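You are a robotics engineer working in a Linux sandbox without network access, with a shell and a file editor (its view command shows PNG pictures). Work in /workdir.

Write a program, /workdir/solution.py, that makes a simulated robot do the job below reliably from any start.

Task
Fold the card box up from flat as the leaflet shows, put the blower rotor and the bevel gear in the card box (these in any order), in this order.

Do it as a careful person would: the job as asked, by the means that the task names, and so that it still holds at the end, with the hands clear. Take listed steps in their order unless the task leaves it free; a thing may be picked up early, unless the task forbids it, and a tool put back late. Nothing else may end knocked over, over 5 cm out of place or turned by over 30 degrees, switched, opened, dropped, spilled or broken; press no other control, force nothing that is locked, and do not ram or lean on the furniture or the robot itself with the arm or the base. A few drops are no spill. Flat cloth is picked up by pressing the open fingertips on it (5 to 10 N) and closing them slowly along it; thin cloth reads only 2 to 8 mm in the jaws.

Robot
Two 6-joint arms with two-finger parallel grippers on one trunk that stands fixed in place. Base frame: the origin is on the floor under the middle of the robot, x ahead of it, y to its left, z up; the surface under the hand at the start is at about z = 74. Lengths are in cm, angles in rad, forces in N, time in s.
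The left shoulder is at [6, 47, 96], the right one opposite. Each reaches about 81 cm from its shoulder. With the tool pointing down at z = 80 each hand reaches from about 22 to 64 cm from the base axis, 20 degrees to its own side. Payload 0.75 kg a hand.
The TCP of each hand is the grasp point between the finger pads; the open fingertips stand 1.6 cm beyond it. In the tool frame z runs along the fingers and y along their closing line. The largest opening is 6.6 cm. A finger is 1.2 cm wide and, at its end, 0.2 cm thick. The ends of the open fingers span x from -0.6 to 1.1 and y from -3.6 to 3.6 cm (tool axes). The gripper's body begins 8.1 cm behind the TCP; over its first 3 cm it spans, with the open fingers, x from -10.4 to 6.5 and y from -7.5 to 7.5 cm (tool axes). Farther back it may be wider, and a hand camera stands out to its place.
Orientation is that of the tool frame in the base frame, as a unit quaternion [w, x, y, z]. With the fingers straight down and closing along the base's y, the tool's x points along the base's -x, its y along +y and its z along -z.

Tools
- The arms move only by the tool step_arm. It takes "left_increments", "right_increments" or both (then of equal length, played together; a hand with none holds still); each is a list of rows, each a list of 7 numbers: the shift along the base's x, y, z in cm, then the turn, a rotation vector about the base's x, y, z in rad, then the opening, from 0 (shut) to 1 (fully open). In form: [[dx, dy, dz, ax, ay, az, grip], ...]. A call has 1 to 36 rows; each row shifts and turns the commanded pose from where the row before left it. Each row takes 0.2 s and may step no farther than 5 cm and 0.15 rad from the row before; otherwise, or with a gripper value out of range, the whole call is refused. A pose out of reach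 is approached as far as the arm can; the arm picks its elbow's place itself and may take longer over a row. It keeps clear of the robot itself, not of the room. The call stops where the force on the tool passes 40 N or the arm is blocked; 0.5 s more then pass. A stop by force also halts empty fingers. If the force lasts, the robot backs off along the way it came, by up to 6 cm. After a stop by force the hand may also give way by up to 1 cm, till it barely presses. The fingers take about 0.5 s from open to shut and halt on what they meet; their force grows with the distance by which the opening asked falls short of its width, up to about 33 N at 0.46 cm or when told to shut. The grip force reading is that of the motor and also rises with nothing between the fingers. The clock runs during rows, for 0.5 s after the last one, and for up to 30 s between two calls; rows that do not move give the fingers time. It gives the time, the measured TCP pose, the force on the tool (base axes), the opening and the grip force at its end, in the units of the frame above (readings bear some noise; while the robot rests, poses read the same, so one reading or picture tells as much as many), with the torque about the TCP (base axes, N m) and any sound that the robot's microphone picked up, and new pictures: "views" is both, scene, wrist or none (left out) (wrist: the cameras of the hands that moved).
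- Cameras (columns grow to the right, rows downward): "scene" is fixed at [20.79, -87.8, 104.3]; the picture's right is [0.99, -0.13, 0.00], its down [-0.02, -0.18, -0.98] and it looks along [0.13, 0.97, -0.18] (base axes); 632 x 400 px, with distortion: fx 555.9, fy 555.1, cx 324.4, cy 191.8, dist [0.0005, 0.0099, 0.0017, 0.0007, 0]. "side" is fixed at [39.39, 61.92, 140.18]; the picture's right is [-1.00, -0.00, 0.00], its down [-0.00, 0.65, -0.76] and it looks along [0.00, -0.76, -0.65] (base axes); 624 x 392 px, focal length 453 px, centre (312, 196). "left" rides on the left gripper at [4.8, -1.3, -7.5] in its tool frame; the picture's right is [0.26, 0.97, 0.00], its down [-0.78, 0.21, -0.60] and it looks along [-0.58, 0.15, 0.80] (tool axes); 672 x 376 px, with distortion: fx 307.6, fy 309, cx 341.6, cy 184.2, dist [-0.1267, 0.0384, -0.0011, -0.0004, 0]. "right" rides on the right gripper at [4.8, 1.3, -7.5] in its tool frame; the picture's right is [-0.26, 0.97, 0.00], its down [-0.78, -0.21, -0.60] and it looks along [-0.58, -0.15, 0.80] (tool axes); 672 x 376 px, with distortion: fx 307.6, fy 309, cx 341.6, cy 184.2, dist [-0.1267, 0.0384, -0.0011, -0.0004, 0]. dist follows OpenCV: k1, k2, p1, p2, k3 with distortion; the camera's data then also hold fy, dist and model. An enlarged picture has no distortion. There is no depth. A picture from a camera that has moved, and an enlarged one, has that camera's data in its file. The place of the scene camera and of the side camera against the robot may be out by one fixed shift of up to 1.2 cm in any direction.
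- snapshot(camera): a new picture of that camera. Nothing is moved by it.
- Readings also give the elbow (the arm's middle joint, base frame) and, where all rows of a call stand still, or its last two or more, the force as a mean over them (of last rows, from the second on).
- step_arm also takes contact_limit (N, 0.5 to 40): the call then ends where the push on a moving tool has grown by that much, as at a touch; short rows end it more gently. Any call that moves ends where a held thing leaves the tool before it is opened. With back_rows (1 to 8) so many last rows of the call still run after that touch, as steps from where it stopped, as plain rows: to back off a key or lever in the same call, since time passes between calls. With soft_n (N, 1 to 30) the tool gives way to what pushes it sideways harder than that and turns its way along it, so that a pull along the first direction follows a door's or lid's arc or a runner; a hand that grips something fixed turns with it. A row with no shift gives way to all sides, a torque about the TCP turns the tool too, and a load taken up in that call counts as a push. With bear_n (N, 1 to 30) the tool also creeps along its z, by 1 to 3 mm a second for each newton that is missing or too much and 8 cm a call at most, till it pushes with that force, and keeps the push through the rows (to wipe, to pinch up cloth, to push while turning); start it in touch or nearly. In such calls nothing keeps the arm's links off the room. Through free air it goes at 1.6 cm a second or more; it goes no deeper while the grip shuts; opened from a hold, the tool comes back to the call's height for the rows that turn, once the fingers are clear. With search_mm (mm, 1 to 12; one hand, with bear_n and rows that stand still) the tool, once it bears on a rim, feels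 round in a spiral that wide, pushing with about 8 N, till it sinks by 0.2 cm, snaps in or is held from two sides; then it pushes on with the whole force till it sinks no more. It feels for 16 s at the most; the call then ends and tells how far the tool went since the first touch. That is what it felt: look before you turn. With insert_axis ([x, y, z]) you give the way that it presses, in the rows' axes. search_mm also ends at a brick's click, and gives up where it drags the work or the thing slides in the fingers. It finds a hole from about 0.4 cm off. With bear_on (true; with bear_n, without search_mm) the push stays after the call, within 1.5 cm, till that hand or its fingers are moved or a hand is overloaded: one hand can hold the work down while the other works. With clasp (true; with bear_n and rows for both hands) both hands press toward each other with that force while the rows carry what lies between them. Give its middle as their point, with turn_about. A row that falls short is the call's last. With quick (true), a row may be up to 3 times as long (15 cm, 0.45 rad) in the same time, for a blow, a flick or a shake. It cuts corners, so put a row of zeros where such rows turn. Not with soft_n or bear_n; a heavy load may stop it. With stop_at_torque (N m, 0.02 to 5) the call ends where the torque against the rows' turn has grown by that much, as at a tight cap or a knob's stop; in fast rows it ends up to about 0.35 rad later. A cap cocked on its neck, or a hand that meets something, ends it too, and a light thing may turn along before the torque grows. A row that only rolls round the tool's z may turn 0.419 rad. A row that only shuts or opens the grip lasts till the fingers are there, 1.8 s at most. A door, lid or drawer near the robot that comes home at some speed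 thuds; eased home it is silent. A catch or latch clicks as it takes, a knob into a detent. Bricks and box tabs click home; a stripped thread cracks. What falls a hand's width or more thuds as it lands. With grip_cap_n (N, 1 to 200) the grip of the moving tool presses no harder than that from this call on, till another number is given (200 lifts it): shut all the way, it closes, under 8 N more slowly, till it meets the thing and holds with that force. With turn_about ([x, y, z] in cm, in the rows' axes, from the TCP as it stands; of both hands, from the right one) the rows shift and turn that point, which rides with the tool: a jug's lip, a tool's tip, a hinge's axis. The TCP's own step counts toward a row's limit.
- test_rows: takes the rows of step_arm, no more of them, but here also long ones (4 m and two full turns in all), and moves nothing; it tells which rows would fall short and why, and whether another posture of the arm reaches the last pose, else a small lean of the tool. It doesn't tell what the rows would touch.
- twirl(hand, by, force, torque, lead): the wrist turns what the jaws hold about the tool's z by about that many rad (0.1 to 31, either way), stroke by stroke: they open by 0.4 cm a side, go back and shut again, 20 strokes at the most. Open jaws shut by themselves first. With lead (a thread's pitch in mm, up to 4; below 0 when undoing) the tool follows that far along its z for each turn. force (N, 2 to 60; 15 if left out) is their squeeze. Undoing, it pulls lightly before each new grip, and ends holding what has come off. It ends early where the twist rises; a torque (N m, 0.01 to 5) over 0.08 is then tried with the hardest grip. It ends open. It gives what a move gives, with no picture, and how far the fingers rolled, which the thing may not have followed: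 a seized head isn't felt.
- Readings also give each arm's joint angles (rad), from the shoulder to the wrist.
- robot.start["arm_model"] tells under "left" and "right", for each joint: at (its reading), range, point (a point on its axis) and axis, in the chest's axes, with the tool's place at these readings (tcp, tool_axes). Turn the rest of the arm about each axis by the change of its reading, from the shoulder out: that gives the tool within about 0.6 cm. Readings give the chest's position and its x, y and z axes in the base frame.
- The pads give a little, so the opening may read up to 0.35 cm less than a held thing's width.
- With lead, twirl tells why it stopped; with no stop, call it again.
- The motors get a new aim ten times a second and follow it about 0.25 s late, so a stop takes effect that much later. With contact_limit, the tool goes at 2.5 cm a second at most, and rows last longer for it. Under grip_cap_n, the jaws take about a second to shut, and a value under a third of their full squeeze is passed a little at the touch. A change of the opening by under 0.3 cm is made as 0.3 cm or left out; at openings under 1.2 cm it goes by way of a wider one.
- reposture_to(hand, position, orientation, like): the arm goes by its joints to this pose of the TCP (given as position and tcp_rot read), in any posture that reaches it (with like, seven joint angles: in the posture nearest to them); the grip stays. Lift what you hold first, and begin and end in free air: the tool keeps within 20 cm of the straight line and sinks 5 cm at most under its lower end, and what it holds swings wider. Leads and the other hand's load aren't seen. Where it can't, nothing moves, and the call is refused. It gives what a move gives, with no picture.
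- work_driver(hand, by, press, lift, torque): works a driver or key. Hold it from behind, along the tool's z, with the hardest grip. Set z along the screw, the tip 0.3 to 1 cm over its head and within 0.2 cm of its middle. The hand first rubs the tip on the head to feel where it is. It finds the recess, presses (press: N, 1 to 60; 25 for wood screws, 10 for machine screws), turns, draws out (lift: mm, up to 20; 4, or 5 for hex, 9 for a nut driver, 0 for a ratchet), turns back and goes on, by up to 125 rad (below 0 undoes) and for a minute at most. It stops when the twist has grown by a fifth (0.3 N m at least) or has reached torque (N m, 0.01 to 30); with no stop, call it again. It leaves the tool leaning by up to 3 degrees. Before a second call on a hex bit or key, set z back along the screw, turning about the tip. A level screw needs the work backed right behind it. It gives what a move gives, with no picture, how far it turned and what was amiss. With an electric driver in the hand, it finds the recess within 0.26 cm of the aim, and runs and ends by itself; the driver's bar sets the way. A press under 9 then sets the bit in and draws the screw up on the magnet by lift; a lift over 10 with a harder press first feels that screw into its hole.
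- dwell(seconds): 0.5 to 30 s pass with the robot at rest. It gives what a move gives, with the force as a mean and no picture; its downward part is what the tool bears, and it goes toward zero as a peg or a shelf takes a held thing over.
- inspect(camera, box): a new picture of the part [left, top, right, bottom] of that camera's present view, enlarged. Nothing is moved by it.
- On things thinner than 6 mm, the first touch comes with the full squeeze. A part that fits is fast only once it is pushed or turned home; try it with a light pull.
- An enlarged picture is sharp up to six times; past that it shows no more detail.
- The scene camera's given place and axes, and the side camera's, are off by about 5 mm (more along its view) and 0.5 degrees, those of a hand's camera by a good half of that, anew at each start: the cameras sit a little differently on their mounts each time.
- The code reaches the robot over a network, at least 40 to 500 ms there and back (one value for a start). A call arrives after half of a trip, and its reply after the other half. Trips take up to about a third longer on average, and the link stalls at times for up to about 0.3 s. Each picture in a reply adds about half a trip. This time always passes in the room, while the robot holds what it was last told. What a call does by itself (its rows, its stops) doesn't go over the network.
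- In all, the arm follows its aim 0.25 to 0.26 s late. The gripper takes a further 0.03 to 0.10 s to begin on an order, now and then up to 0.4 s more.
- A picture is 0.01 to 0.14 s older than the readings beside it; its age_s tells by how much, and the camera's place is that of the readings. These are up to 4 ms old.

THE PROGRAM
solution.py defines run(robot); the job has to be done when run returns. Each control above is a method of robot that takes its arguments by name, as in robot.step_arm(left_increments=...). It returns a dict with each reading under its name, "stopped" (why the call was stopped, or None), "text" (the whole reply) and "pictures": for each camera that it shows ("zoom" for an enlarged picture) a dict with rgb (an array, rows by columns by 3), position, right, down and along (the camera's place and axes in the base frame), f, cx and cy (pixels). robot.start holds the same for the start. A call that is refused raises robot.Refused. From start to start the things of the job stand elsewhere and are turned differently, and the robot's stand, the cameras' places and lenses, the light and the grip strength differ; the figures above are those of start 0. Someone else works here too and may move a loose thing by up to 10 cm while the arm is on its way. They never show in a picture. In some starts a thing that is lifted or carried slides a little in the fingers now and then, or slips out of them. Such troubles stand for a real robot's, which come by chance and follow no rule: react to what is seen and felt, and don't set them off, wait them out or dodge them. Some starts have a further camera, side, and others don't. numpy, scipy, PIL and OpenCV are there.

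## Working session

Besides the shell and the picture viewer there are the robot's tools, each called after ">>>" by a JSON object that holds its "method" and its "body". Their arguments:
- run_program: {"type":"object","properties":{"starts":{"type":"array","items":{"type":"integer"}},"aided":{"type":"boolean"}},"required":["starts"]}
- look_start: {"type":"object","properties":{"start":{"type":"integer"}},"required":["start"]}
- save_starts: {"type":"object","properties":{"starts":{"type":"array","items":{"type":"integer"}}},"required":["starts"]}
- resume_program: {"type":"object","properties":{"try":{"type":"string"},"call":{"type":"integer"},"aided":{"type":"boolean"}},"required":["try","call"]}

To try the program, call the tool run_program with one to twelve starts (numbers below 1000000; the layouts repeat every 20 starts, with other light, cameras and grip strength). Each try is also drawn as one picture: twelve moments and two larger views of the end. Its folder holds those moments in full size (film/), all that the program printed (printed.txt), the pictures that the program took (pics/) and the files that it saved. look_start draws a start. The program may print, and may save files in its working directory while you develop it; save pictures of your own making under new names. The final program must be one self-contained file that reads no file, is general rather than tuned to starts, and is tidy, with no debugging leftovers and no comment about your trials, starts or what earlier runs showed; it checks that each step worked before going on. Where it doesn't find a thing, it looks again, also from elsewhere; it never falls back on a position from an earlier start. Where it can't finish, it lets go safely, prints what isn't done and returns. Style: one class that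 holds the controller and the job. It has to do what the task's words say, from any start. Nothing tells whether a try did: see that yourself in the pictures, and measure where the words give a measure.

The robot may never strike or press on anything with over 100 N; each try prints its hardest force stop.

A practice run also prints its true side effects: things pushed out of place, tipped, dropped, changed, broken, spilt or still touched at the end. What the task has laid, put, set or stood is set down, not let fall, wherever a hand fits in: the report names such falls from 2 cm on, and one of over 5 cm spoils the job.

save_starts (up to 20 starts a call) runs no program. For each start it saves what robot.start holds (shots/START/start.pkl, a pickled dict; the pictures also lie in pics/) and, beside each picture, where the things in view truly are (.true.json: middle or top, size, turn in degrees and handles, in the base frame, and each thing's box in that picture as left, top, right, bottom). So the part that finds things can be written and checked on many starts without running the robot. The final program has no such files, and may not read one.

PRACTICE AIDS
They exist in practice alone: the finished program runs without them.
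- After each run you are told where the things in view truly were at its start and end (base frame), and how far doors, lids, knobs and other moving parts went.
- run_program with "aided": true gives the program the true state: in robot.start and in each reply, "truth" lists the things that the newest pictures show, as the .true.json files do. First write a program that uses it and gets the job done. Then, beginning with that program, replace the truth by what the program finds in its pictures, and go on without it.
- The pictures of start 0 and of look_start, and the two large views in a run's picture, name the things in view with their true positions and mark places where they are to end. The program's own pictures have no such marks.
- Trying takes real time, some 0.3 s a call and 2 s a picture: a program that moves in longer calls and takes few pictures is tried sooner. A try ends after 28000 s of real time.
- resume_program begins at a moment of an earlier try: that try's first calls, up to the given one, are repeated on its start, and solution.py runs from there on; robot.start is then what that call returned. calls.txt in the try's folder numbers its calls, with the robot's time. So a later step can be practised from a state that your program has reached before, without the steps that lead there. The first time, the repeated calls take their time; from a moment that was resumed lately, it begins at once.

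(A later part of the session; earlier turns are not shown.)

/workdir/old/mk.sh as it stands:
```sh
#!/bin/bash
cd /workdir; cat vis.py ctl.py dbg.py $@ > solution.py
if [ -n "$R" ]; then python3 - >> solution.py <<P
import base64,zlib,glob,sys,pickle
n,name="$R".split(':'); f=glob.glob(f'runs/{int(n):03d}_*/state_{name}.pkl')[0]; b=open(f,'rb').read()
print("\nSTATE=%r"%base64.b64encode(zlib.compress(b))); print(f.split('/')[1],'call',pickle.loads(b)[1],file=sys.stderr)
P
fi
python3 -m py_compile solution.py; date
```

>>> {"method": "resume_program", "body": {"try": "080_start4", "call": 233, "aided": true}}

```text
start 4: the program ran to its end; ended at 573 s after 75 calls; force stops 0; side effects: om box back is still touched; picture: runs/082_start4/film.png
truly, at the start (base frame, cm): card box middle [30.8, 16.9, 74.1], turned -103.0 degrees; blower rotor middle [26.4, -15.2, 75.7], turned -105.0 degrees; card box inside top [31.1, 16.8, 74.3], turned -103.0 degrees; bevel gear middle [34.2, -17.4, 75.6], turned -105.0 degrees; box leaflet middle [61.3, 18.8, 87.3], turned -105.0 degrees; card box left back ear middle [43.3, 27.8, 74.1], turned to 0.0 degrees (shut 90.0, open 0.0); card box back wall middle [40.3, 14.6, 74.1], turned to 0.0 degrees (shut 90.0, open 0.0); card box left outer wall middle [34.0, 30.5, 74.1], turned to 0.0 degrees (shut 90.0, open 0.0); card box left wall top middle [34.8, 33.9, 74.1], turned to 0.0 degrees (shut 90.0, open 0.0); card box left inner wall middle [35.5, 37.3, 74.1], turned to 0.0 degrees (shut 90.0, open 0.0); card box left front ear middle [24.4, 32.2, 74.1], turned to 0.0 degrees (shut 90.0, open 0.0); card box right inner wall middle [26.0, -3.5, 74.1], turned to 0.0 degrees (shut 90.0, open 0.0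); card box front wall middle [21.2, 19.1, 74.1], turned to 0.0 degrees (shut 90.0, open 0.0); card box right back ear middle [37.1, 1.5, 74.1], turned to 0.0 degrees (shut 90.0, open 0.0); card box right wall top middle [26.8, -0.1, 74.1], turned to 0.0 degrees (shut 90.0, open 0.0); card box right outer wall middle [27.6, 3.3, 74.1], turned to 0.0 degrees (shut 90.0, open 0.0)
truly, at the end (base frame, cm): card box middle [32.3, 5.8, 74.2], turned -89.0 degrees; blower rotor middle [26.4, -15.2, 75.7], turned -105.0 degrees; card box inside top [32.7, 5.8, 74.3], turned -89.0 degrees; bevel gear middle [34.2, -17.4, 75.6], turned -105.0 degrees; card box back wall middle [39.1, 5.9, 77.3], turned to 87.9 degrees (shut 90.0, open 0.0); card box right back ear middle [36.2, -4.7, 77.3], turned to 89.6 degrees (shut 90.0, open 0.0); card box left wall top middle [32.2, 16.3, 80.5], turned to 87.4 degrees (shut 90.0, open 0.0); card box right inner wall middle [32.5, -4.4, 77.4], turned to 92.3 degrees (shut 90.0, open 0.0); card box right wall top middle [32.5, -4.8, 80.5], turned to 87.1 degrees (shut 90.0, open 0.0); card box right outer wall middle [32.5, -5.1, 77.3], turned to 89.5 degrees (shut 90.0, open 0.0); card box left inner wall middle [32.2, 15.9, 77.4], turned to 91.9 degrees (shut 90.0, open 0.0); card box left outer wall middle [32.2, 16.6, 77.3], turned to 89.5 degrees (shut 90.0, open 0.0); card box left back ear middle [36.0, 16.3, 77.3], turned to 89.6 degrees (shut 90.0, open 0.0); card box left front ear middle [28.4, 16.2, 77.3], turned to 89.6 degrees (shut 90.0, open 0.0); card box right front ear middle [28.7, -4.8, 77.3], turned to 89.6 degrees (shut 90.0, open 0.0); card box front wall middle [25.5, 5.7, 77.3], turned to 87.3 degrees (shut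 90.0, open 0.0)
truly, parts that move: card box left back ear turns from 90 (shut) to 0 (open) degrees: 0 at the start, 0 to 90 on the way, 89.6 at the end; card box back wall turns from 90 (shut) to 0 (open) degrees: 0 at the start, 0 to 88.6 on the way, 87.9 at the end; card box left outer wall turns from 90 (shut) to 0 (open) degrees: 0 at the start, 0 to 90.4 on the way, 89.5 at the end; card box left wall top turns from 90 (shut) to 0 (open) degrees: 0 at the start, 0 to 100 on the way, 87.4 at the end; card box left inner wall turns from 90 (shut) to 0 (open) degrees: 0 at the start, -0.1 to 107.6 on the way, 91.9 at the end; card box left front ear turns from 90 (shut) to 0 (open) degrees: 0 at the start, 0 to 90.1 on the way, 89.6 at the end; card box right inner wall turns from 90 (shut) to 0 (open) degrees: 0 at the start, 0 to 109.8 on the way, 92.3 at the end; card box front wall turns from 90 (shut) to 0 (open) degrees: 0 at the start, 0 to 87.6 on the way, 87.3 at the end
```

```bash
cd /workdir; d=$(ls -d runs/* | tail -1); echo $d; sed -E 's/lf[0-9]+ //; s/ lb[0-9]+//' $d/log.txt | cut -c1-200 | tail -n +15 | head -70
```

```text
runs/082_start4
 look42 r 27+235/68 box [-0.2  0.3  0.8] dz 0.21 w [ 0.   0.9 -2.2] F83 B87 rf90 rb86 Ro89 Rt85 Ri95
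 axes right (-90, 0, -4)
 top t480 r [ -0.1 -10.3   6.7] F [ 2.  5. 16.] op 0.0/26 | F87 B87 rf90 rb90 Ro90 Rt87 Ri92 box[33.  10.3  1. ] t0
STEP 17 crease_flap 1 call 261 t482 | F87 B87 rf90 rb90 Ro90 Rt87 Ri92 box[33.  10.3  1. ] t0
 axes right (-90, 1, -18)
 look43 r 13+117/78 box [-0.   0.1  0.2] dz 0.11 w [-0.2  1.2 -2.2] F83 B87 rf90 rb90 Ro90 Rt85 Ri95
 pinched t492 r [ 7.  -3.3  3.1] F [2. 2. 2.] op 0.2/33 | F87 B87 rf90 rb90 Ro90 Rt87 Ri92 box[33.1 10.3  1. ] t0
 carried t495 r [ 6.8 -3.2  3.1] F [4. 8. 6.] op 0.2/33 | F87 B89 rf90 rb90 Ro90 Rt87 Ri92 box[32.5  7.1 -1. ] t0
 look44 l 15+118/92 box [-0.  -0.3 -0.1] dz 0.07 w [-1.1  3.3  5.6] F83 B87 rf90 rb90 Ro90 Rt85 Ri95 Lo2 Lt-1 Li-1
 look45 l 21+52/67 box [-0.6  0.5  0. ] dz -0.19 w [-0.7  3.7  5.7] F83 B87 rf90 rb90 Ro90 Rt85 Ri95 Lo2 Lt-1 Li-1
 lifted t506 r [ 7.5 -3.8  7.1] F [-0.  0. -4.] op 0.2/33 | F87 B89 rf90 rb90 Ro90 Rt87 Ri92 Lo0 box[32.6  7.  -1. ] t0
   m[0.0 0.0 0.0] [-5 3 2] [2.2 19.7 4.2] H[0.2 0.2 0.5] [4 6 -3] [6.7 -3.2 7.7] F87 B89 rf90 rb90 Ro90 Rt87 Ri92 Lo1 box[32.9  7.1 -1. ] t1
   m[0.0 -0.1 0.1] [-0 1 -5] [2.4 19.3 6.9] H[-0.2 -0.6 -0.0] [0 -1 12] [6.8 -3.2 3.1] F87 B89 rf90 rb90 Ro90 Rt87 Ri92 Lo21 Lt8 Li7 box[32.5  6.4 -1. ] t1
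   m[-0.0 -0.2 0.4] [0 1 -5] [2.7 15.8 10.9] H[-0.2 -0.5 -0.0] [-6 -9 11] [6.8 -3.3 3.0] F87 B89 rf90 rb90 Ro90 Rt87 Ri92 Lo44 Lt9 Li8 box[32.5  6.5  0. ] t1
 look46 l 20+103/67 591+106/39 box [-0.6  0.5 -0.4] dz -0.27 w [-0.5  4.1  5.7] F83 B87 rf90 rb90 Ro90 Rt85 Ri95 Lo44 Lt9 Li9
   m[-0.2 -0.3 0.2] [-5 4 0] [2.4 11.2 12.8] H[-0.3 -0.0 -0.0] [5 8 3] [6.7 -3.3 3.0] F87 B89 rf90 rb90 Ro90 Rt87 Ri92 Lo70 Lt8 Li7 box[32.5  6.4  0. ] t0
   m[-0.2 -0.3 0.5] [-4 3 5] [2.3 4.5 10.9] H[-0.3 -0.0 -0.0] [1 1 1] [6.7 -3.3 3.1] F87 B89 rf90 rb90 Ro90 Rt87 Ri92 Lo90 Lt39 Li14 box[32.5  6.4  0. ] t0
   m[-0.1 0.2 0.1] [2 -1 2] [2.7 15.6 10.6] H[-0.3 -0.3 0.0] [2 5 2] [6.8 -3.3 3.1] F87 B89 rf90 rb90 Ro90 Rt87 Ri92 Lo50 Lt21 Li1 box[32.4  6.2  0. ] t0
 look47 l 16+143/72 61+132/55 69+136/53 box [ 0.  -0.1 -0.2] dz 0.01 w [-0.4  3.4  5.7] F83 B87 rf90 rb90 Ro90 Rt85 Ri95 Lo50 Lt21
STEP 18 roll_flap 1 call 287 t532 | F87 B89 rf90 rb90 Ro90 Rt87 Ri92 Lo50 Lt21 Li1 box[32.4  6.1  0. ] t0
 carried t534 r [ 6.8 -3.2  3.1] F [1. 4. 2.] op 0.2/33 | F87 B89 rf90 rb90 Ro90 Rt87 Ri92 Lo50 Lt21 Li1 box[32.4  6.1  0. ] t0
 look48 l 12+139/76 box [ 0.  -0.1 -0.5] dz 0.03 w [-0.8  3.2  5.7] F83 B87 rf90 rb90 Ro90 Rt85 Ri95 Lo51 Lt19 Li-1
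 axes left (0, 0, 3)
 look49 l 25+129/49 box [ 0.1 -0.1 -0.5] dz 0.11 w [-1.3  2.5  5.7] F83 B87 rf90 rb90 Ro90 Rt85 Ri95 Lo51 Lt19 Li-1
   m[-0.1 0.2 -0.3] [-5 6 3] [0.2 11.1 7.6] H[-0.2 -0.5 -0.0] [1 1 2] [6.8 -3.2 3.0] F87 B88 rf90 rb90 Ro90 Rt87 Ri92 Lo90 Lt60 Li11 box[32.4  5.9  0. ] t0
   m[-0.0 0.6 -0.1] [1 -2 6] [0.1 10.1 3.9] H[-0.2 -0.5 -0.0] [1 2 1] [6.7 -3.3 3.0] F87 B88 rf90 rb90 Ro90 Rt87 Ri92 Lo90 Lt100 Li36 box[32.5  5.9  0. ] t0
   m[0.0 0.1 0.3] [1 -6 8] [0.0 10.0 2.9] H[-0.4 -0.4 -0.0] [1 3 0] [6.8 -3.2 3.1] F87 B88 rf90 rb90 Ro90 Rt87 Ri92 Lo90 Lt100 Li60 box[32.4  6.1 -1. ] t0
 shut t554 l [ 0.2 10.3  1.5] F [ 1. -2.  7.] op 0.8/33 | F87 B88 rf90 rb90 Ro90 Rt87 Ri92 Lo90 Lt73 Li108 box[32.6  5.8  0. ] t0
  # ['heard: click, click']
 down t556 l [ 0.1 10.3  1. ] F [ 1. -3. 12.] op 0.9/9 | F87 B88 rf90 rb90 Ro90 Rt87 Ri92 Lo90 Lt81 Li99 box[32.6  5.8  0. ] t0
 look50 l 21+120/67 box [ 0.1 -0.2 -1.1] dz 0.08 w [-1.2  2.5  5.7] F83 B87 rf90 rb90 Ro90 Rt85 Ri95 Lo91 Lt85 Li95
 axes left (90, 0, 4)
 top t571 l [-0.  10.3  6.5] F [ 4. -4. 18.] op 0.0/24 | F87 B88 rf90 rb90 Ro90 Rt87 Ri92 Lo90 Lt87 Li92 box[32.6  5.7  0. ] t0
STEP 19 pick_part blower rotor call 308 t573 | F87 B88 rf90 rb90 Ro90 Rt87 Ri92 Lo90 Lt87 Li92 box[32.3  5.8  1. ] t0
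stop
```

```bash
cd /workdir && wc -l p1.py p2.py p3.py && cat mk.sh && sed -n 1,330p p3.py
```

```text
  152 p1.py
  261 p2.py
  899 p3.py
 1312 total
#!/bin/bash
# [R=run:start:step] [OPT="dict(...)"] mk.sh [extra files]
cd /workdir; cat p1.py p2.py p3.py dbg.py $@ > solution.py
[ -n "$OPT" ] && echo "OPT=$OPT" >> solution.py
if [ -n "$R" ]; then python3 - >> solution.py <<P
import base64,zlib,glob,sys,pickle
n,st,name="$R".split(':'); f=f'runs/{int(n):03d}_start{st}/state_{name}.pkl'; b=open(f,'rb').read()
print("\nSTATE=%r"%base64.b64encode(zlib.compress(b))); print(f.split('/')[1],'call',pickle.loads(b)[1],file=sys.stderr)
P
fi
python3 -m py_compile solution.py; python3 -m pyflakes solution.py 2>/dev/null; date
# ---- The robot and the job ----

DOWN = np.diag([-1.0, 1.0, -1.0])
NO_PUSH = np.zeros(3)
JOINTS = [0, 1, 3, 4, 5, 6]
PLAY = np.array([4.5, 11.0, 8.5, 2.5, 2.5, 5.5]) * 1e-3  # rad by which friction holds each joint behind its aim
SAG = np.array([0, 0.62, 0, 0.5, 0.4, 0]) * 1e-3  # rad for each cm of level lever
GIVE = 1 / np.array([6500, 28000, 16000, 2500, 2500, 1300])  # rad for each N cm
MOST_LEAD = np.array([1.1, 1.1, 1.1, 0.022, 0.022, 0.022])
WALL_LENGTH, WALL_MOMENT = 6.25, 30.0
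WALLS, EARS = (1, -1), ((-1, 1), (1, 1), (-1, -1), (1, -1))
PLACES = dict(zip(PARTS, ((0, 1.5), (0, -4.0))))
FLAT, CREASED, HALF_ROLLED, ROLLED = (0, 0, 0), (50, 24, 3), (51, 50, 55), (90, 85, 95)  # an end flap's three creases
WORST_MATCH = 0.1
UPRIGHT = 74  # the least angle at which a long wall may be left
FIRST_DOUBT, LATER_DOUBT = (0, 0, 0.5, 4, 4, 4), (0, 0, 0.25, 1.3, 1.3, 0.5)  # of a hand's place and turn
NEAR, FAR = 32.5, 39.0  # the box's x for work at its back and at its front
FIRM = 25  # what a holding hand should read: its push and its joints' friction
STATIONS = ((28, 26, -8), (28, 4, -28)), ((36, 16, -18), (25, 10, -22)), ((30, 32, -6), (30, 8, -34))
NEAREST = 27.5  # the least x for a pressing hand, for the trunk's sake


def other(hand):
    return HANDS[hand == "left"]


def own_side(hand):
    return 1 if hand == "left" else -1


def hand_at(end):
    return HANDS[end < 0]


def flap(end, *values):
    return {outer(end) + k: value for k, value in enumerate(values)}


def flap_view(end, *guesses):
    """The arguments of view_end() for an end flap that is in one of these states."""
    return end, 0, {**flap(end, 5, 6, 6), ear(1, end): 4, ear(-1, end): 4}, [flap(end, *guess) for guess in guesses]


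class BoxJob:
    """A step that does not work raises RuntimeError; the hands are then cleared and the scene is looked at afresh."""

    def __init__(self, robot):
        self.robot = robot
        self.reading = robot.start
        self.aim, self.grip, self.push, self.sense, self.ahead = {}, {}, {}, {}, {}
        self.offset, self.twist, self.doubt, self.camera, self.white = {}, {}, {}, {}, {}
        self.home = {hand: self.joints(hand) for hand in HANDS}
        for hand in HANDS:
            self.aim[hand] = self.read(hand)
            self.grip[hand], self.push[hand], self.sense[hand] = 1.0, NO_PUSH, np.zeros(6)
            self.ahead[hand] = self.lead(hand, self.joints(hand))
            self.offset[hand], self.twist[hand], self.doubt[hand] = np.zeros(3), np.eye(3), FIRST_DOUBT
            view = make_view(robot.start["pictures"][hand])
            axes = self.read(hand)[1].T @ view.axes
            self.camera[hand] = find_mount(view, np.array([4.8, -1.3 * own_side(hand), -7.5]), axes, self.opening(hand)), axes
        self.box, self.angles, self.parts = np.zeros(3), np.zeros(13), {}
        self.pinching, self.misses, self.clicks, self.tries = None, 0, collections.Counter(), collections.Counter()
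        self.fold, self.refusals, self.carried, self.lean, self.foot = None, 0, None, 0, 0.0
        self.seen, self.squared, self.locked, self.packed = False, False, set(), set()

    # ---- Where things are ----

    def read(self, hand):
        return np.array(self.reading[hand + "_position"], float), from_quaternion(self.reading[hand + "_tcp_rot"])

    def corrected(self, hand, pose):
        return pose[0] + pose[1] @ TIP + self.offset[hand], self.twist[hand] @ pose[1]

    def pose(self, hand):
        """The point between the fingertips and the tool's axes, as they truly are."""
        return self.corrected(hand, self.read(hand))

    def target(self, hand):
        """The same for the pose that the hand was last sent to."""
        return self.corrected(hand, self.aim[hand])

    def opening(self, hand):
        return float(self.reading[hand + "_opening"])

    def force(self, hand):
        return np.array(self.reading[hand + "_ft_force"], float)

    def frame(self):
        return turn(EZ, self.box[2])

    def world(self, point):
        return self.frame() @ np.asarray(point, float) + [self.box[0], self.box[1], TABLE]

    def local(self, point):
        return self.frame().T @ (point - [self.box[0], self.box[1], TABLE])

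    def changed(self, changes):
        angles = self.angles.copy()
        angles[list(changes)] = list(changes.values())
        return angles

    def on_panel(self, index, point, changes):
        """Where a point of the flat blank is, in the box's frame, with these creases' angles changed."""
        rotations, shifts = place_panels((0, 0, 0), self.changed(changes))
        return rotations[index] @ point + shifts[index] - TABLE * EZ

    def on_flap(self, end, rise, roll, distance):
        """A point on the underside of an end flap's last panel, with the flap raised and its top rolled by these angles."""
        return self.on_panel(outer(end) + 2, [0, distance * end, 0], flap(end, rise, roll / 2, roll / 2))

    def tool(self, yaw=0.0, lean_x=0.0, lean_y=0.0, swing=0.0):
        """Tool axes: fingers down, turned by yaw, the wrist tipped toward the box's +x and +y, all of it turned by swing."""
        return self.frame() @ turn(EZ, swing) @ turn(EY, lean_x) @ turn(EX, -lean_y) @ turn(EZ, yaw) @ DOWN

    def by_finger(self, point, axes, side, opening=OPEN):
        """Where the hand must be for the lowest corner of its finger on this side to be at a point of the box's frame."""
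        across = axes[:, 1] * np.sign(axes[:, 1] @ self.frame() @ side)
        return self.world(point) + 0.5 * abs(axes[2, 0]) * EZ - across * opening / 2

    def station(self, x=NEAR, raised=False):
        """A pose for the box at this x, so far left that its right end stays off the tray round the parts."""
        raised = raised or (self.angles[outer(-1)] > 35 and not self.fold)
        reach, least = (12.3, 7) if -1 in self.locked else (13.5, 10) if raised else (25, 17)
        a, b = self.parts.values()
        along = unit(a - b)
        tray = np.vstack([np.linspace(a + 5 * along, b - 5 * along, 19) + s * np.cross(along, EZ) for s in (-4.5, 0, 4.5)])
        return np.array([x, max([least] + [y + reach for y in tray[abs(tray[:, 0] - x) < 8.3, 1]]), 0.0])

    # ---- The arms ----

    def joints(self, hand):
        return np.array(self.reading[hand + "_joint angles"], float)[JOINTS]

    def chain(self, hand, joints):
        """The TCP, the tool's axes and the Jacobian at these joint angles."""
        model = self.robot.start["arm_model"][hand]
        rotation, shift = np.array(self.reading["chest axes"]).T, np.array(self.reading["chest position"], float)
        points, axes = [], []
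        for k, angle in zip(JOINTS, joints):
            point, axis = np.array(model["point"][k]), unit(model["axis"][k])
            points.append(rotation @ point + shift)
            axes.append(rotation @ axis)
            r = from_rotvec(axis * (angle - model["at"][k]))
            shift, rotation = shift + rotation @ (point - r @ point), rotation @ r
        position = rotation @ model["tcp"] + shift
        return position, rotation @ np.transpose(model["tool_axes"]), np.c_[np.cross(axes, position - points), axes].T

    def solve(self, hand, joints, position, axes, rounds=2):
        for _ in range(rounds):
            now, now_axes, jacobian = self.chain(hand, joints)
            weighted = jacobian * [[1], [1], [1], [20], [20], [20]]
            miss = np.r_[position - now, 20 * rotvec(axes @ now_axes.T)]
            joints = joints + np.clip(np.linalg.solve(weighted.T @ weighted + 0.5 * np.eye(6), weighted.T @ miss), -0.4, 0.4)
        return joints

    def reaches(self, hand, point, axes, margin=0.04):
        """Whether the arm can take this pose with its joints inside their ranges and the elbow still bent."""
        axes = self.twist[hand].T @ axes
        position = point - self.offset[hand] - axes @ TIP
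        joints = self.home[hand]
        start, start_axes, _ = self.chain(hand, joints)
        swing = rotvec(axes @ start_axes.T)
        for t in np.linspace(1 / 8, 1, 8):
            joints = self.solve(hand, joints, start + (position - start) * t, from_rotvec(swing * t) @ start_axes, 3)
        low, high = np.array(self.robot.start["arm_model"][hand]["range"])[JOINTS].T
        return (np.linalg.norm(self.chain(hand, joints)[0] - position) < 0.1
                and (joints > low + margin).all() and (joints < high - margin).all())

    def first_reachable(self, hand, points, choices):
        """The first of these sets of arguments of tool() with which the hand reaches all these points of the box's frame."""
        for choice in choices:
            if all(self.reaches(hand, self.world(point), self.tool(*choice)) for point in points):
                log(' axes', hand, choice)  #D
                return choice
        log(' unreachable', hand, points, choices[0], self.box)  #D
        raise RuntimeError("the work lies out of reach")

    def lead(self, hand, joints):
        """How far the command must lie from a pose, given the joints' friction and sag and the wanted push."""
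        position, axes, jacobian = self.chain(hand, joints)
        load = jacobian.T @ np.r_[self.push[hand], np.cross(axes @ TIP, self.push[hand])]
        ahead, ahead_axes, _ = self.chain(hand, joints + PLAY * self.sense[hand] + SAG * jacobian[2] + GIVE * load)
        return np.r_[ahead - position, rotvec(ahead_axes @ axes.T)]

    def rows(self, hand, path):
        """Command rows that take a hand along a list of (TCP, tool axes, grip, push)."""
        position, axes = self.aim[hand]
        joints = self.solve(hand, self.joints(hand), position, axes)
        rows = []
        for next_position, next_axes, self.grip[hand], self.push[hand] in path:
            before, joints = joints, self.solve(hand, joints, next_position, next_axes)
            self.sense[hand] = np.clip(self.sense[hand] + (joints - before) / 0.0015, -1, 1)
            lead = self.ahead[hand] + np.clip(self.lead(hand, joints) - self.ahead[hand], -MOST_LEAD, MOST_LEAD)
            swing = from_rotvec(lead[3:]) @ next_axes @ axes.T @ from_rotvec(-self.ahead[hand][3:])
            shift = next_position - position + lead[:3] - self.ahead[hand][:3]
            rows.append([*map(float, shift), *map(float, rotvec(swing)), self.grip[hand]])
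            position, axes, self.ahead[hand] = next_position, next_axes, lead
        self.aim[hand] = position, axes
        return rows

    def take(self, reply):
        self.reading = reply
        self.clicks[1 if self.locked else -1] += sum(line.count("click") for line in reply["text"].splitlines() if line.startswith("heard"))
        self.heard(reply)  #D

    def move(self, speed=3.0, spin=0.11, rebase=True, **ways):
        """Send hands through lists of (fingertip point, tool axes, grip, push); None or nothing keeps what was."""
        options = {k: ways.pop(k) for k in list(ways) if k not in HANDS}
        paths = {hand: [] for hand in ways}
        state = {hand: (*self.target(hand), self.grip[hand], self.push[hand]) for hand in ways}
        for leg in range(max(map(len, ways.values()))):
            goals = {hand: [old if new is None else new for old, new in itertools.zip_longest(state[hand], way[min(leg, len(way) - 1)])]
                     for hand, way in ways.items()}
            swings = {hand: rotvec(goals[hand][1] @ state[hand][1].T) for hand in ways}
            count = max(math.ceil(max(np.linalg.norm(goals[hand][0] - state[hand][0]) / speed, np.linalg.norm(swings[hand]) / spin,
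                                      np.linalg.norm(goals[hand][3] - state[hand][3]) / 6, 1)) for hand in ways)
            for hand, t in itertools.product(ways, np.arange(1, count + 1) / count):
                (point, axes, _, push), goal = state[hand], goals[hand]
                axes = self.twist[hand].T @ from_rotvec(swings[hand] * t) @ axes
                position = point + (goal[0] - point) * t - self.offset[hand] - axes @ TIP
                paths[hand].append((position, axes, float(np.clip(goal[2], 0, 1)), push + (goal[3] - push) * t))
            state = goals
        for first in range(0, max(map(len, paths.values())), 36):
            rows = {hand + "_increments": self.rows(hand, path[first:first + 36]) for hand, path in paths.items()}
            self.take(self.robot.step_arm(**rows, **options))
            self.trail(rows)  #D
            if self.reading["stopped"]:
                for hand in HANDS:
                    self.push[hand], self.aim[hand] = NO_PUSH, self.read(hand)
                    self.ahead[hand] = self.lead(hand, self.joints(hand))
                raise RuntimeError("a move was stopped")
        miss = max(np.linalg.norm(self.aim[hand][0] - self.read(hand)[0]) for hand in ways)
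        if rebase:
            self.aim.update({hand: self.read(hand) for hand in ways})
        if miss > 1.5 and "short by" in self.reading["text"]:
            raise RuntimeError("a pose was out of reach")

    def go(self, hand, point=None, axes=None, grip=None, push=None, **options):
        self.move(**{hand: [(point, axes, grip, push)]}, **options)

    def keep(self, seconds):
        """Hold a fold: the longer a crease is held, the less it springs back."""
        self.take(self.robot.dwell(seconds=seconds))

    def anchor(self, hand, axes=1):
        """Take the place where a pressing hand has stuck as its aim, along these axes. Returns how far off it was."""
        miss = (self.pose(hand)[0] - self.target(hand)[0]) * axes
        self.aim[hand] = self.aim[hand][0] + miss, self.aim[hand][1]
        self.ahead[hand] = self.ahead[hand] - np.r_[miss, 0, 0, 0]
        return np.linalg.norm(miss)

    def settle(self, hand, point, axes):
        """Go to a pose in free air, and correct what is left."""
        for _ in range(3):
            now, now_axes = self.pose(hand)
            if np.linalg.norm(point - now) < 0.15 and np.linalg.norm(rotvec(axes @ now_axes.T)) < 0.01:
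                return
            self.go(hand, point, axes)

    def travel(self, hand, point, axes, grip, height=12):
        """Up, across and down."""
        if self.pinching and self.pinching[0] == hand:
            self.pinching = None
            self.move(**{hand: [(None, None, 0.45, NO_PUSH), (), ()]})
        start, start_axes = self.target(hand)
        high = [np.r_[p[:2], max(p[2], TABLE + height)] for p in (start, point)]
        halfway = [((high[0] + high[1]) / 2, DOWN)] if np.linalg.norm(rotvec(axes @ start_axes.T)) > 2.2 else []
        self.move(**{hand: [(None, None, None, NO_PUSH), (high[0],), *halfway, (high[1], axes, grip), (point,)]})

    def withdraw(self, hand, distance):
        """Lift a hand off the box and take it at least this far from the box's middle, to its own side."""
        side, now = own_side(hand), self.local(self.pose(hand)[0])
        if now[1] * side < distance - 2 or now[2] < 12:
            self.travel(hand, self.world([0, distance * side, 16]), self.tool(90 * side, 0, 15 * side), 1)

    # ---- Looking ----

    def hand_view(self, hand):
        reply = self.robot.snapshot(camera=hand)
        self.heard(reply)  #D
        view = make_view(reply["pictures"][hand], self.white.get(hand, (1, 1, 1)))
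        mount_view(view, *self.pose(hand), *self.camera[hand], self.opening(hand))
        view.hand, view.offset, view.twist = hand, self.offset[hand], self.twist[hand]
        if hand not in self.white:
            self.white[hand] = table_colour(view)
            sort_colours(view, view.rgb / np.float32(self.white[hand]))
        return view

    def match(self, view, guesses, box_sd, loose):
        """Fit the box's pose, the loose creases' angles and the hand's own error to a view.

        Each guess is a pose and some changed angles; the one that suits the picture best is returned, the first in a near tie.
        """
        angle_sd = np.zeros(13)
        angle_sd[list(loose)] = list(loose.values())
        fits = [fit_box(view, pose, self.changed(changes), box_sd, angle_sd, self.doubt[view.hand]) for pose, changes in guesses]
        fits[0].cost -= 0.01
        self.matched(view, box_sd, angle_sd, guesses, fits)  #D
        return min(fits, key=lambda fit: fit.cost)

    def adopt(self, fit):
        if fit.wrong > WORST_MATCH + 0.05 * np.clip(self.refusals - 1, 0, 3):
            self.refusals += 1
            raise RuntimeError("the box does not look as it should")
        hand = fit.view.hand
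        self.box, self.angles, self.offset[hand], self.twist[hand] = fit.box, fit.angles, fit.view.offset, fit.view.twist
        if fit.edges > 80:
            self.doubt[hand] = LATER_DOUBT

    def look(self, hand, box_sd=(0.7, 0.7, 2), loose=None, guesses=({},)):
        self.offset[hand] = self.offset[hand] / 2
        self.adopt(self.match(self.hand_view(hand), [(self.box, guess) for guess in guesses], box_sd, loose or {}))

    def view_end(self, end, side, loose, guesses=({},)):
        """Look at one end of the box from above."""
        hand = hand_at(end)
        if not self.push[other(hand)].any():
            self.withdraw(other(hand), 14)
        for y, lean in itertools.product((8, 11, 14), range(12, 37, 4)):
            spot, axes = self.world([3 * side, y * end, 17]), self.tool(90 * end, 0, lean * end)
            if self.reaches(hand, spot - 1.5 * end * EY, axes):
                break
        self.travel(hand, spot, axes, 1)
        self.look(hand, (1, 1, 3), loose, guesses)

    def judge(self):
        """Look how the fold that was last worked on has turned out."""
        self.view_end(*self.fold)
        self.fold = None
```

```bash
cd /workdir && sed -n 330,640p p3.py
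```

```text
    def clear_hands(self):
        """Let go of the box and draw both hands back. A part in the hand is kept."""
        if self.carried and self.opening("right") < 2.5:
            self.carried = None
        self.pinching = None
        for hand in HANDS:
            point, axes = self.target(hand)
            if point[2] < TABLE + 14:
                grip = None if self.carried and hand == "right" else max(self.grip[hand], 0.45)
                high = point + (TABLE + 16 - point[2]) * unit(EZ - axes[:, 2])
                self.move(**{hand: [(None, None, None, NO_PUSH), (point + 0.3 * EZ, None, grip), (), (high,)]})

    def views_from(self, *stations):
        """Pictures from high over the table, with the hands at each of these (x, left y, right y)."""
        views = {hand: [] for hand in HANDS}
        for x, *ys in stations:
            grips = 1, None if self.carried else 1
            self.move(**{hand: [(np.array([x, y, TABLE + 26]), turn(EY, 20) @ DOWN, grip)] for hand, y, grip in zip(HANDS, ys, grips)})
            for hand in HANDS:
                views[hand].append(self.hand_view(hand))
        return views["left"], views["right"]

    def survey(self):
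        """Find the box, the state of its folds and the parts."""
        self.clear_hands()
        self.misses += 1
        left, right = self.views_from(*STATIONS[(self.misses - 1) % len(STATIONS)])
        loose = {index: 5 for index in range(1, 13) if abs(self.angles[index]) > 10}
        guesses = [(pose, state) for state in self.states() for pose in search_box(left, self.changed(state))]
        fits = [self.match(view, guesses, (5, 5, 20), loose) for view in left]
        if self.angles[wall(1)] < 62 and all(fit.wrong < WORST_MATCH and fit.edges > 80 for fit in fits):
            align_fits(fits)
            self.doubt["right"] = FIRST_DOUBT
            log(' aligned', fits[0].box - self.tbox() if self.T else 0, np.degrees(rotvec(fits[0].view.twist)))  #D
        self.adopt(min(fits, key=lambda fit: fit.wrong - fit.edges / 2000))
        fits += [self.match(view, [(self.box, {})], (0, 0, 0), {}) for view in right]
        trust = [(fit.wrong < WORST_MATCH) * min(fit.edges / 100, 1) for fit in fits]
        if max(trust[2:]) > 0.4:
            self.adopt(fits[2 + np.argmax(trust[2:])])
        views = [fit.view if share > 0.4 else view for view, fit, share in zip(left + right, fits, trust)]
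        for name in PARTS:
            if name not in self.packed and name != self.carried:
                found = [(*find_part(view, name), share) for view, share in zip(views, trust)]
                score, place, _ = max(found, key=lambda sight: (sight[0] > 0.6, sight[0] + sight[2] / 4))
                log(' part', name, score, place, self.T.get(name, {}).get('centre'))  #D
                if score > 0.6:
                    self.parts[name] = place
                elif name not in self.parts or len(self.locked) == 2:
                    raise RuntimeError(f"the {name} is not in sight")
        self.seen, self.misses = True, 0

    def states(self):
        """The ways in which the step that is under way may have left the creases."""
        for side in WALLS:
            if self.angles[wall(side)] < 62:
                return [{}] + [{wall(side): angle} for angle in (50, 85) if self.angles[wall(side)] > 10]
        return self.fold[-1] if self.fold else [{}]

    # ---- Holding and shifting the card ----

    def pressing_spot(self, hand, spots, least, goal):
        """The first of these spots, and a lean away from the other hand, with which a hand can press now and at the goal."""
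        s = own_side(hand)
        for (x, y), more in itertools.product(spots, range(0, 38 - least, 3)):
            axes = turn(EZ, 2 * more * s) @ turn(EX, -(least + more) * s) @ turn(EZ, (90 - 2 * more) * s) @ DOWN
            places = self.world([x, y, 0]), turn(EZ, goal[2]) @ [x, y, 0] + [*goal[:2], TABLE]
            if all(place[0] > NEAREST and self.reaches(hand, place + d, axes) for place in places for d in (EX - 3 * EZ, 7 * EZ)):
                log(' hover', hand, (x, y), least + more)  #D
                return x, y, axes
        log(' unreachable', hand, spots, self.box)  #D
        raise RuntimeError("the card lies out of reach")

    def hover(self, hand, x, y, axes, grip=0.0):
        """Bring a hand to just over a spot on the card."""
        self.travel(hand, self.world([x, y, 0]) - 10 * axes[:, 2], axes, 1, 9)
        self.look(hand)
        self.move(**{hand: [(self.by_finger([x, y, 7], axes, EX, 0), axes, grip)]})
        self.go(hand, self.by_finger([x, y, 1.3], axes, EX, 0))

    def bear(self, newtons, *hands):
        """From just over the card, put the fingertips down and keep them pressing."""
        self.move(rebase=False, **{hand: [(self.target(hand)[0] - 0.9 * EZ,), (None, None, None, -newtons * EZ)] for hand in hands})
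        for _ in range(3):
            if max([self.anchor(hand, EZ) for hand in hands]) < 0.1:
                break
            self.move(rebase=False, **{hand: [()] for hand in hands})

    def brace(self, against=NO_PUSH):
        """The next leg for the holding right hand: it bears against the other hand's push, and keeps pressing firmly."""
        force = self.force("right")
        lack = np.clip(min(FIRM - force[2], 33 - np.linalg.norm(force)), -7, 7)
        return None, None, None, np.r_[-against[:2], np.clip(self.push["right"][2] - 0.7 * lack, -32, -8)]

    def hold(self, spot, grip=0.0):
        """Press the card firmly down at this spot with the right hand."""
        now = self.local(self.pose("right")[0])
        if np.linalg.norm(now[:2] - spot) > 2 or now[2] > 1.5 or self.force("right")[2] < 8 or not self.push["right"].any():
            self.withdraw("left", 12)
            self.hover("right", *self.pressing_spot("right", [spot, np.add(spot, (0, -0.9))], 28, self.box), grip)
            self.bear(14, "right")
        for _ in range(4):
            if abs(FIRM - self.force("right")[2]) < 2.5:
                break
            self.move(rebase=False, right=[self.brace()])
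        self.show('right', 'hold %s' % self.push['right'])  #D

    def slide_blank(self):
        """Slide and turn the blank under both hands' fingertips, till it lies across in front of the robot."""
        goal = self.station()
        for hand in HANDS:
            spots = [(x, y * own_side(hand)) for y in (14, 20, 8) for x in (0, 5, -2.5, -5)]
            spots += [(11, 8 * own_side(hand))] * int(self.angles[wall(1)] < 10)
            self.hover(hand, *self.pressing_spot(hand, spots, 13, goal))
        self.bear(10, *HANDS)
        spots = {hand: self.local(self.pose(hand)[0]) for hand in HANDS}
        start, change, ways = self.box, goal - self.box, {hand: [] for hand in HANDS}
        overshoot = np.r_[0.7 * unit(change[:2]), 0.15 * change[2] + np.clip(change[2], -2, 2)]  # the soft arms lag
        for t in np.linspace(0, 1, 5):
            self.box = start + t * (change + overshoot)
            for hand in HANDS:
                ways[hand].append(self.world(spots[hand]) * [1, 1, 0] + self.target(hand)[0] * EZ)
        self.seen = False
        self.move(speed=0.9, rebase=False, **{
            hand: [(b, None, None, 3.3 * unit(b - a) - 10 * EZ) for a, b in zip(way, way[1:])] + [(), (None, None, None, -10 * EZ)]
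            for hand, way in ways.items()})
        for hand in HANDS:
            self.anchor(hand)

    def pinch_wall(self, hand, side=1):
        """Take a long wall between the fingers, upright."""
        if self.pinching == (hand, side) and self.opening(hand) > 0.08:
            return
        s = own_side(hand)
        spot = np.array([6.85 * side, 3.5 * s, 3.2])
        self.withdraw(other(hand), 22)
        choice = self.first_reachable(hand, [spot, spot + 9 * EZ], [(90 * s, side, lean * s) for lean in range(18, 35, 4)])
        self.travel(hand, self.world(spot + [-2 * side, 0, 9]), self.tool(*choice), 1)
        self.look(hand, (1, 1, 3), {index: 2 for index in map(wall, WALLS) if self.angles[index] > 10})
        axes = self.tool(*choice)
        self.pinching = hand, side
        self.move(**{hand: [(self.world(spot) - 5 * axes[:, 2], axes, 0.6), (self.world(spot),)]})
        self.move(rebase=False, grip_cap_n=200, **{hand: [(None, None, 0), ()]})
        self.anchor(hand)
        self.show(hand, 'pinched')  #D
        if self.opening(hand) < 0.08:
            raise RuntimeError("the fingers missed the wall")

    def carry(self, hand, goal):
        """Slide and turn the box to this pose by the wall that the hand pinches, and keep it down on the table."""
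        if np.linalg.norm((goal - self.box) * [1, 1, 0.3]) > 1.7:
            (point, axes), spot, frame = self.target(hand), self.local(self.pose(hand)[0]), self.frame()
            self.box = np.array(goal, float)
            there = np.r_[self.world(spot)[:2], point[2]], self.frame() @ frame.T @ axes
            self.move(speed=1.5, spin=0.06, rebase=False, **{hand: [(None, None, None, NO_PUSH), there]})
        self.go(hand, push=-7 * EZ, rebase=False)
        self.show(hand, 'carried')  #D

    def straighten(self, x):
        """Take a partly folded box by its back wall and set it straight in front of the robot, at this x."""
        self.pinch_wall("left")
        self.carry("left", self.station(x))
        self.view_end(1, 0, {})

    # ---- The long walls ----

    def wall_tool(self, side, points, yaw, lean_x, lean_y):
        return self.first_reachable("left", points, [(yaw - less, lean_x * side, lean_y + more) for more in (0, 10) for less in (0, 10, 20)])

    def open_wall(self, side):
        """Catch a flat wall's edge with a finger's lowest corner and turn it up, so that it springs back to a gap over the table."""
        self.hold((0.5 * side, -13.5), grip=1)
        choice = self.wall_tool(side, [[10.2 * side, -9.3, 1], [6 * side, -9.3, 4], [11 * side, -9.3, 7]], 90 + 13 * side, 7, 8)

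        def at(radius, height):
            return self.by_finger([(6.65 + radius) * side, -9.3, height], self.tool(*choice), side * EX)

        self.travel("left", at(WALL_LENGTH - 1, 8), self.tool(*choice), 1, 9)
        self.look("left", (1, 1, 3), {wall(side): 2}, [{}, {wall(side): 22}][:self.tries["open_wall", side]])
        if self.angles[wall(side)] > 12:
            return
        self.angles[wall(side)] = 0
        axes, inward = self.tool(*choice), self.frame() @ [-side, -0.3, 0]  # toward the holding hand, so that the card does not turn
        self.go("left", at(WALL_LENGTH + 0.45, 3), axes)
        self.settle("left", at(WALL_LENGTH + 0.45, 0.6), axes)
        self.move(rebase=False, left=[(at(WALL_LENGTH + 0.45, 0), axes), (None, None, None, -7 * EZ)])
        floor = (self.pose("left")[0] - at(0, 0))[2]
        self.show('left', 'down %.2f' % floor)  #D
        way = [(at(WALL_LENGTH, floor), None, None, n * inward - d * EZ) for n, d in ((4, 8), (8, 8), (9, 6), (9, 3.5), (9, 1))]
        for a in (2, 5, 9, 14, 20, 26, 32, 38, 44, 50, 56):
            radial, tangent = inward * cos(a) - EZ * sin(a), inward * sin(a) + EZ * cos(a)
            way.append((at(WALL_LENGTH * cos(a), floor + WALL_LENGTH * sin(a)), None, None,
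                        9 * min(1, 1.35 - a / 80) * radial + 3 * min(a / 10, 1) * tangent))
        for step in way:
            self.move(rebase=False, left=[step], right=[self.brace(0.65 * step[3])])
            self.miss('left')  #D
        self.move(rebase=False, right=[self.brace()],
                  left=[(at(WALL_LENGTH + 1, WALL_LENGTH * sin(56)), None, None, NO_PUSH), (at(WALL_LENGTH + 1.5, 7),)])
        self.aim["left"] = self.read("left")
        self.look("left", (0.7, 0.7, 3), {wall(side): 8}, [{wall(side): a} for a in (2, 14, 26)])
        if self.angles[wall(side)] < 10:
            self.angles[wall(side)] = min(self.angles[wall(side)], 2)

    def raise_wall(self, side):
        """Put one finger under a wall's raised edge and carry the wall well past upright, from where it springs back."""
        index, peak = wall(side), 149 - 2 * side
        self.hold((-1.2 * side, -9.2))
        choice = self.wall_tool(side, [[10.5 * side, -2.5, 1], [3 * side, -2.5, 6], [-1.5 * side, -2.5, 2]], 90, 12.5 + 1.5 * side, 12)

        def carrying(a, gap=-0.25):
            if a > 75:
                radius, height = (WALL_LENGTH - 1.35) * cos(a) + 0.15 * sin(a), (WALL_LENGTH - 1.35) * sin(a) - 0.15 * cos(a)
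            else:
                below = min(1.35, WALL_LENGTH * sin(a) - 0.15)
                radius, height = WALL_LENGTH * cos(a) - below * 0.25 + gap, WALL_LENGTH * sin(a) - below
            return self.by_finger([(6.65 + radius) * side, -2.5, HALF_CARD + height], self.tool(*choice), side * EX)

        def bend(angles, shares):
            inward, held = self.frame() @ [-side, -0.45, 0], self.pose("right")[0]
            pushes = [share * (WALL_MOMENT / (WALL_LENGTH - 1.35 * (a > 75)) * (EZ * cos(a) + inward * sin(a)) + 3 * max(cos(1.3 * a), 0) * inward)
                      for a, share in zip(angles, shares)]
            self.move(speed=1.2, rebase=False, left=[(carrying(a), None, None, push) for a, push in zip(angles, pushes)],
                      right=[self.brace(0.7 * push) for push in pushes])
            self.box[:2] += (self.pose("right")[0] - held)[:2]
            self.miss('left')  #D

        self.travel("left", carrying(self.angles[index], 0.8) + 7 * EZ, self.tool(*choice), 1, 7)
        self.look("left", loose={index: 3}, guesses=[{}, {index: 1}])
        start = self.angles[index]
        if not 10 < start < UPRIGHT:
            return
        beside = carrying(start, np.interp(start, (30, 70), (0.8, 1.8)))
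        self.go("left", beside + 3 * EZ, self.tool(*choice))
        self.settle("left", beside, self.tool(*choice))
        for part in np.array_split(np.linspace(start, peak, 18), 6):
            bend(part, np.minimum((part - start) / 20, 1))
        self.keep(14)
        self.miss('left')  #D
        bend(np.linspace(peak, 89, 7), np.linspace(0.8, 0, 7))
        self.move(left=[(carrying(75, 1), None, None, NO_PUSH), (carrying(75, 1) + 4 * EZ,), (self.world([0, 1, 13]),)])
        ears = [ear(side, end) for end in (-1, 1)]
        self.look("left", (1, 1, 4), {index: 6, **dict.fromkeys(ears, 3)}, [{}, {index: 60}, {index: 85, **dict.fromkeys(ears, -8)}])

    def square_walls(self, end):
        """Set the long walls, which sag outward as their ears are folded, upright again: one hand pinches, the other pushes."""
        hand, holder = hand_at(end), hand_at(-end)
        self.pinch_wall(holder)
        self.carry(holder, self.station())
        self.view_end(end, -1, {wall(side): 4 for side in WALLS})
        axes = self.tool(*self.first_reachable(hand, [[-3, 7 * end, 3], [-6, 7 * end, 9]], [(90 * end, 0, lean * end) for lean in range(18, 40, 3)]))
        start, stop = (self.by_finger([x, 7 * end, 4], axes, -EX) for x in (-9.2, -6.75))
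        self.travel(hand, start, axes, 1, 9)
        self.go(hand, stop, push=1.5 * self.frame() @ EX, speed=1, rebase=False)
        self.keep(1)
        self.miss(hand)  #D
        self.move(**{hand: [((start + stop) / 2, None, None, NO_PUSH), (start + 5 * EZ,)]})
        self.angles, self.squared = self.changed({wall(side): 86 for side in WALLS}), True

    # ---- The ears ----

    def fold_ear(self, side, end, peak=136):
        """Push an ear round its crease with one fingertip, low down and near its end, so that its wall stays put."""
        hand, index = hand_at(end), ear(side, end)
        if end > 0:
            self.hold((1.2, -9.2))
        else:
            self.pinch_wall("left")
            self.carry("left", self.station((NEAR if side > 0 else FAR) - 1.2))
        self.view_end(end, side, {wall(1): 4, wall(-1): 4, ear(1, end): 5, ear(-1, end): 5})

        def arc(angle):
            reach = np.interp(angle, (0, 70), (5.0, 4.35))
            return self.on_panel(index, [8.2 * side, (10.5 + reach) * end, 0], {index: angle, wall(side): 85})

        def at(angle, opening, newtons):
            axes = self.tool(choice[0], side * np.interp(angle, (20, 110), (8, -12)), *choice[2:])
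            push = newtons * self.frame() @ unit(arc(angle + 1) - arc(angle))
            return self.by_finger(arc(angle), axes, side * EX, opening), axes, opening / OPEN, push

        def ahead(angle):
            return at(angle, np.interp(angle, (0, 50, 90, 112), (5, 2.4, 2.4, 0)), 2 * (angle > -10))

        swings = [(lean, (lean - 12) * (side < 0)) for lean in range(12, 41, 4)]
        choice = self.first_reachable(hand, [arc(90), arc(peak) + [0.6, -end, 0]],
                                      [((90 - swing) * end, -12 * side, lean * end, swing * end) for lean, swing in swings])
        start, axes, grip, _ = ahead(-28)
        self.fold = end, side, {wall(side): 4, index: 8}, [{index: a} for a in (85, 45, 0)]
        self.travel(hand, start + 7 * EZ, axes, grip)
        self.go(hand, start, speed=2)
        for part in np.array_split(np.linspace(-16, peak, 16), 4):
            self.move(rebase=False, **{hand: [ahead(a) for a in part]})
            self.miss(hand)  #D
        self.keep(10)
        self.move(**{hand: [at(a, 0, 0) for a in np.linspace(peak - 15, 65, 5)]})
        self.judge()

    # ---- The end walls ----

    def crease_flap(self, end):
        """Lift the box a little by its wall, put a finger under an end flap, raise the flap and bend its top over."""
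        hand, holder, choice = hand_at(end), hand_at(-end), (0, 0, 35 * end)
        self.pinch_wall(holder)
        self.carry(holder, self.station())
        held = self.target(holder)[0]

        def at(point):
            return self.by_finger(point + 3 * EX, self.tool(*choice), end * EY), self.tool(*choice), 1

        def carrying(rise, roll):
            slope = max(rise + roll, 55)
            return self.on_flap(end, rise, roll, 23.77) - 2 * np.array([0, end * cos(slope), sin(slope)])
```

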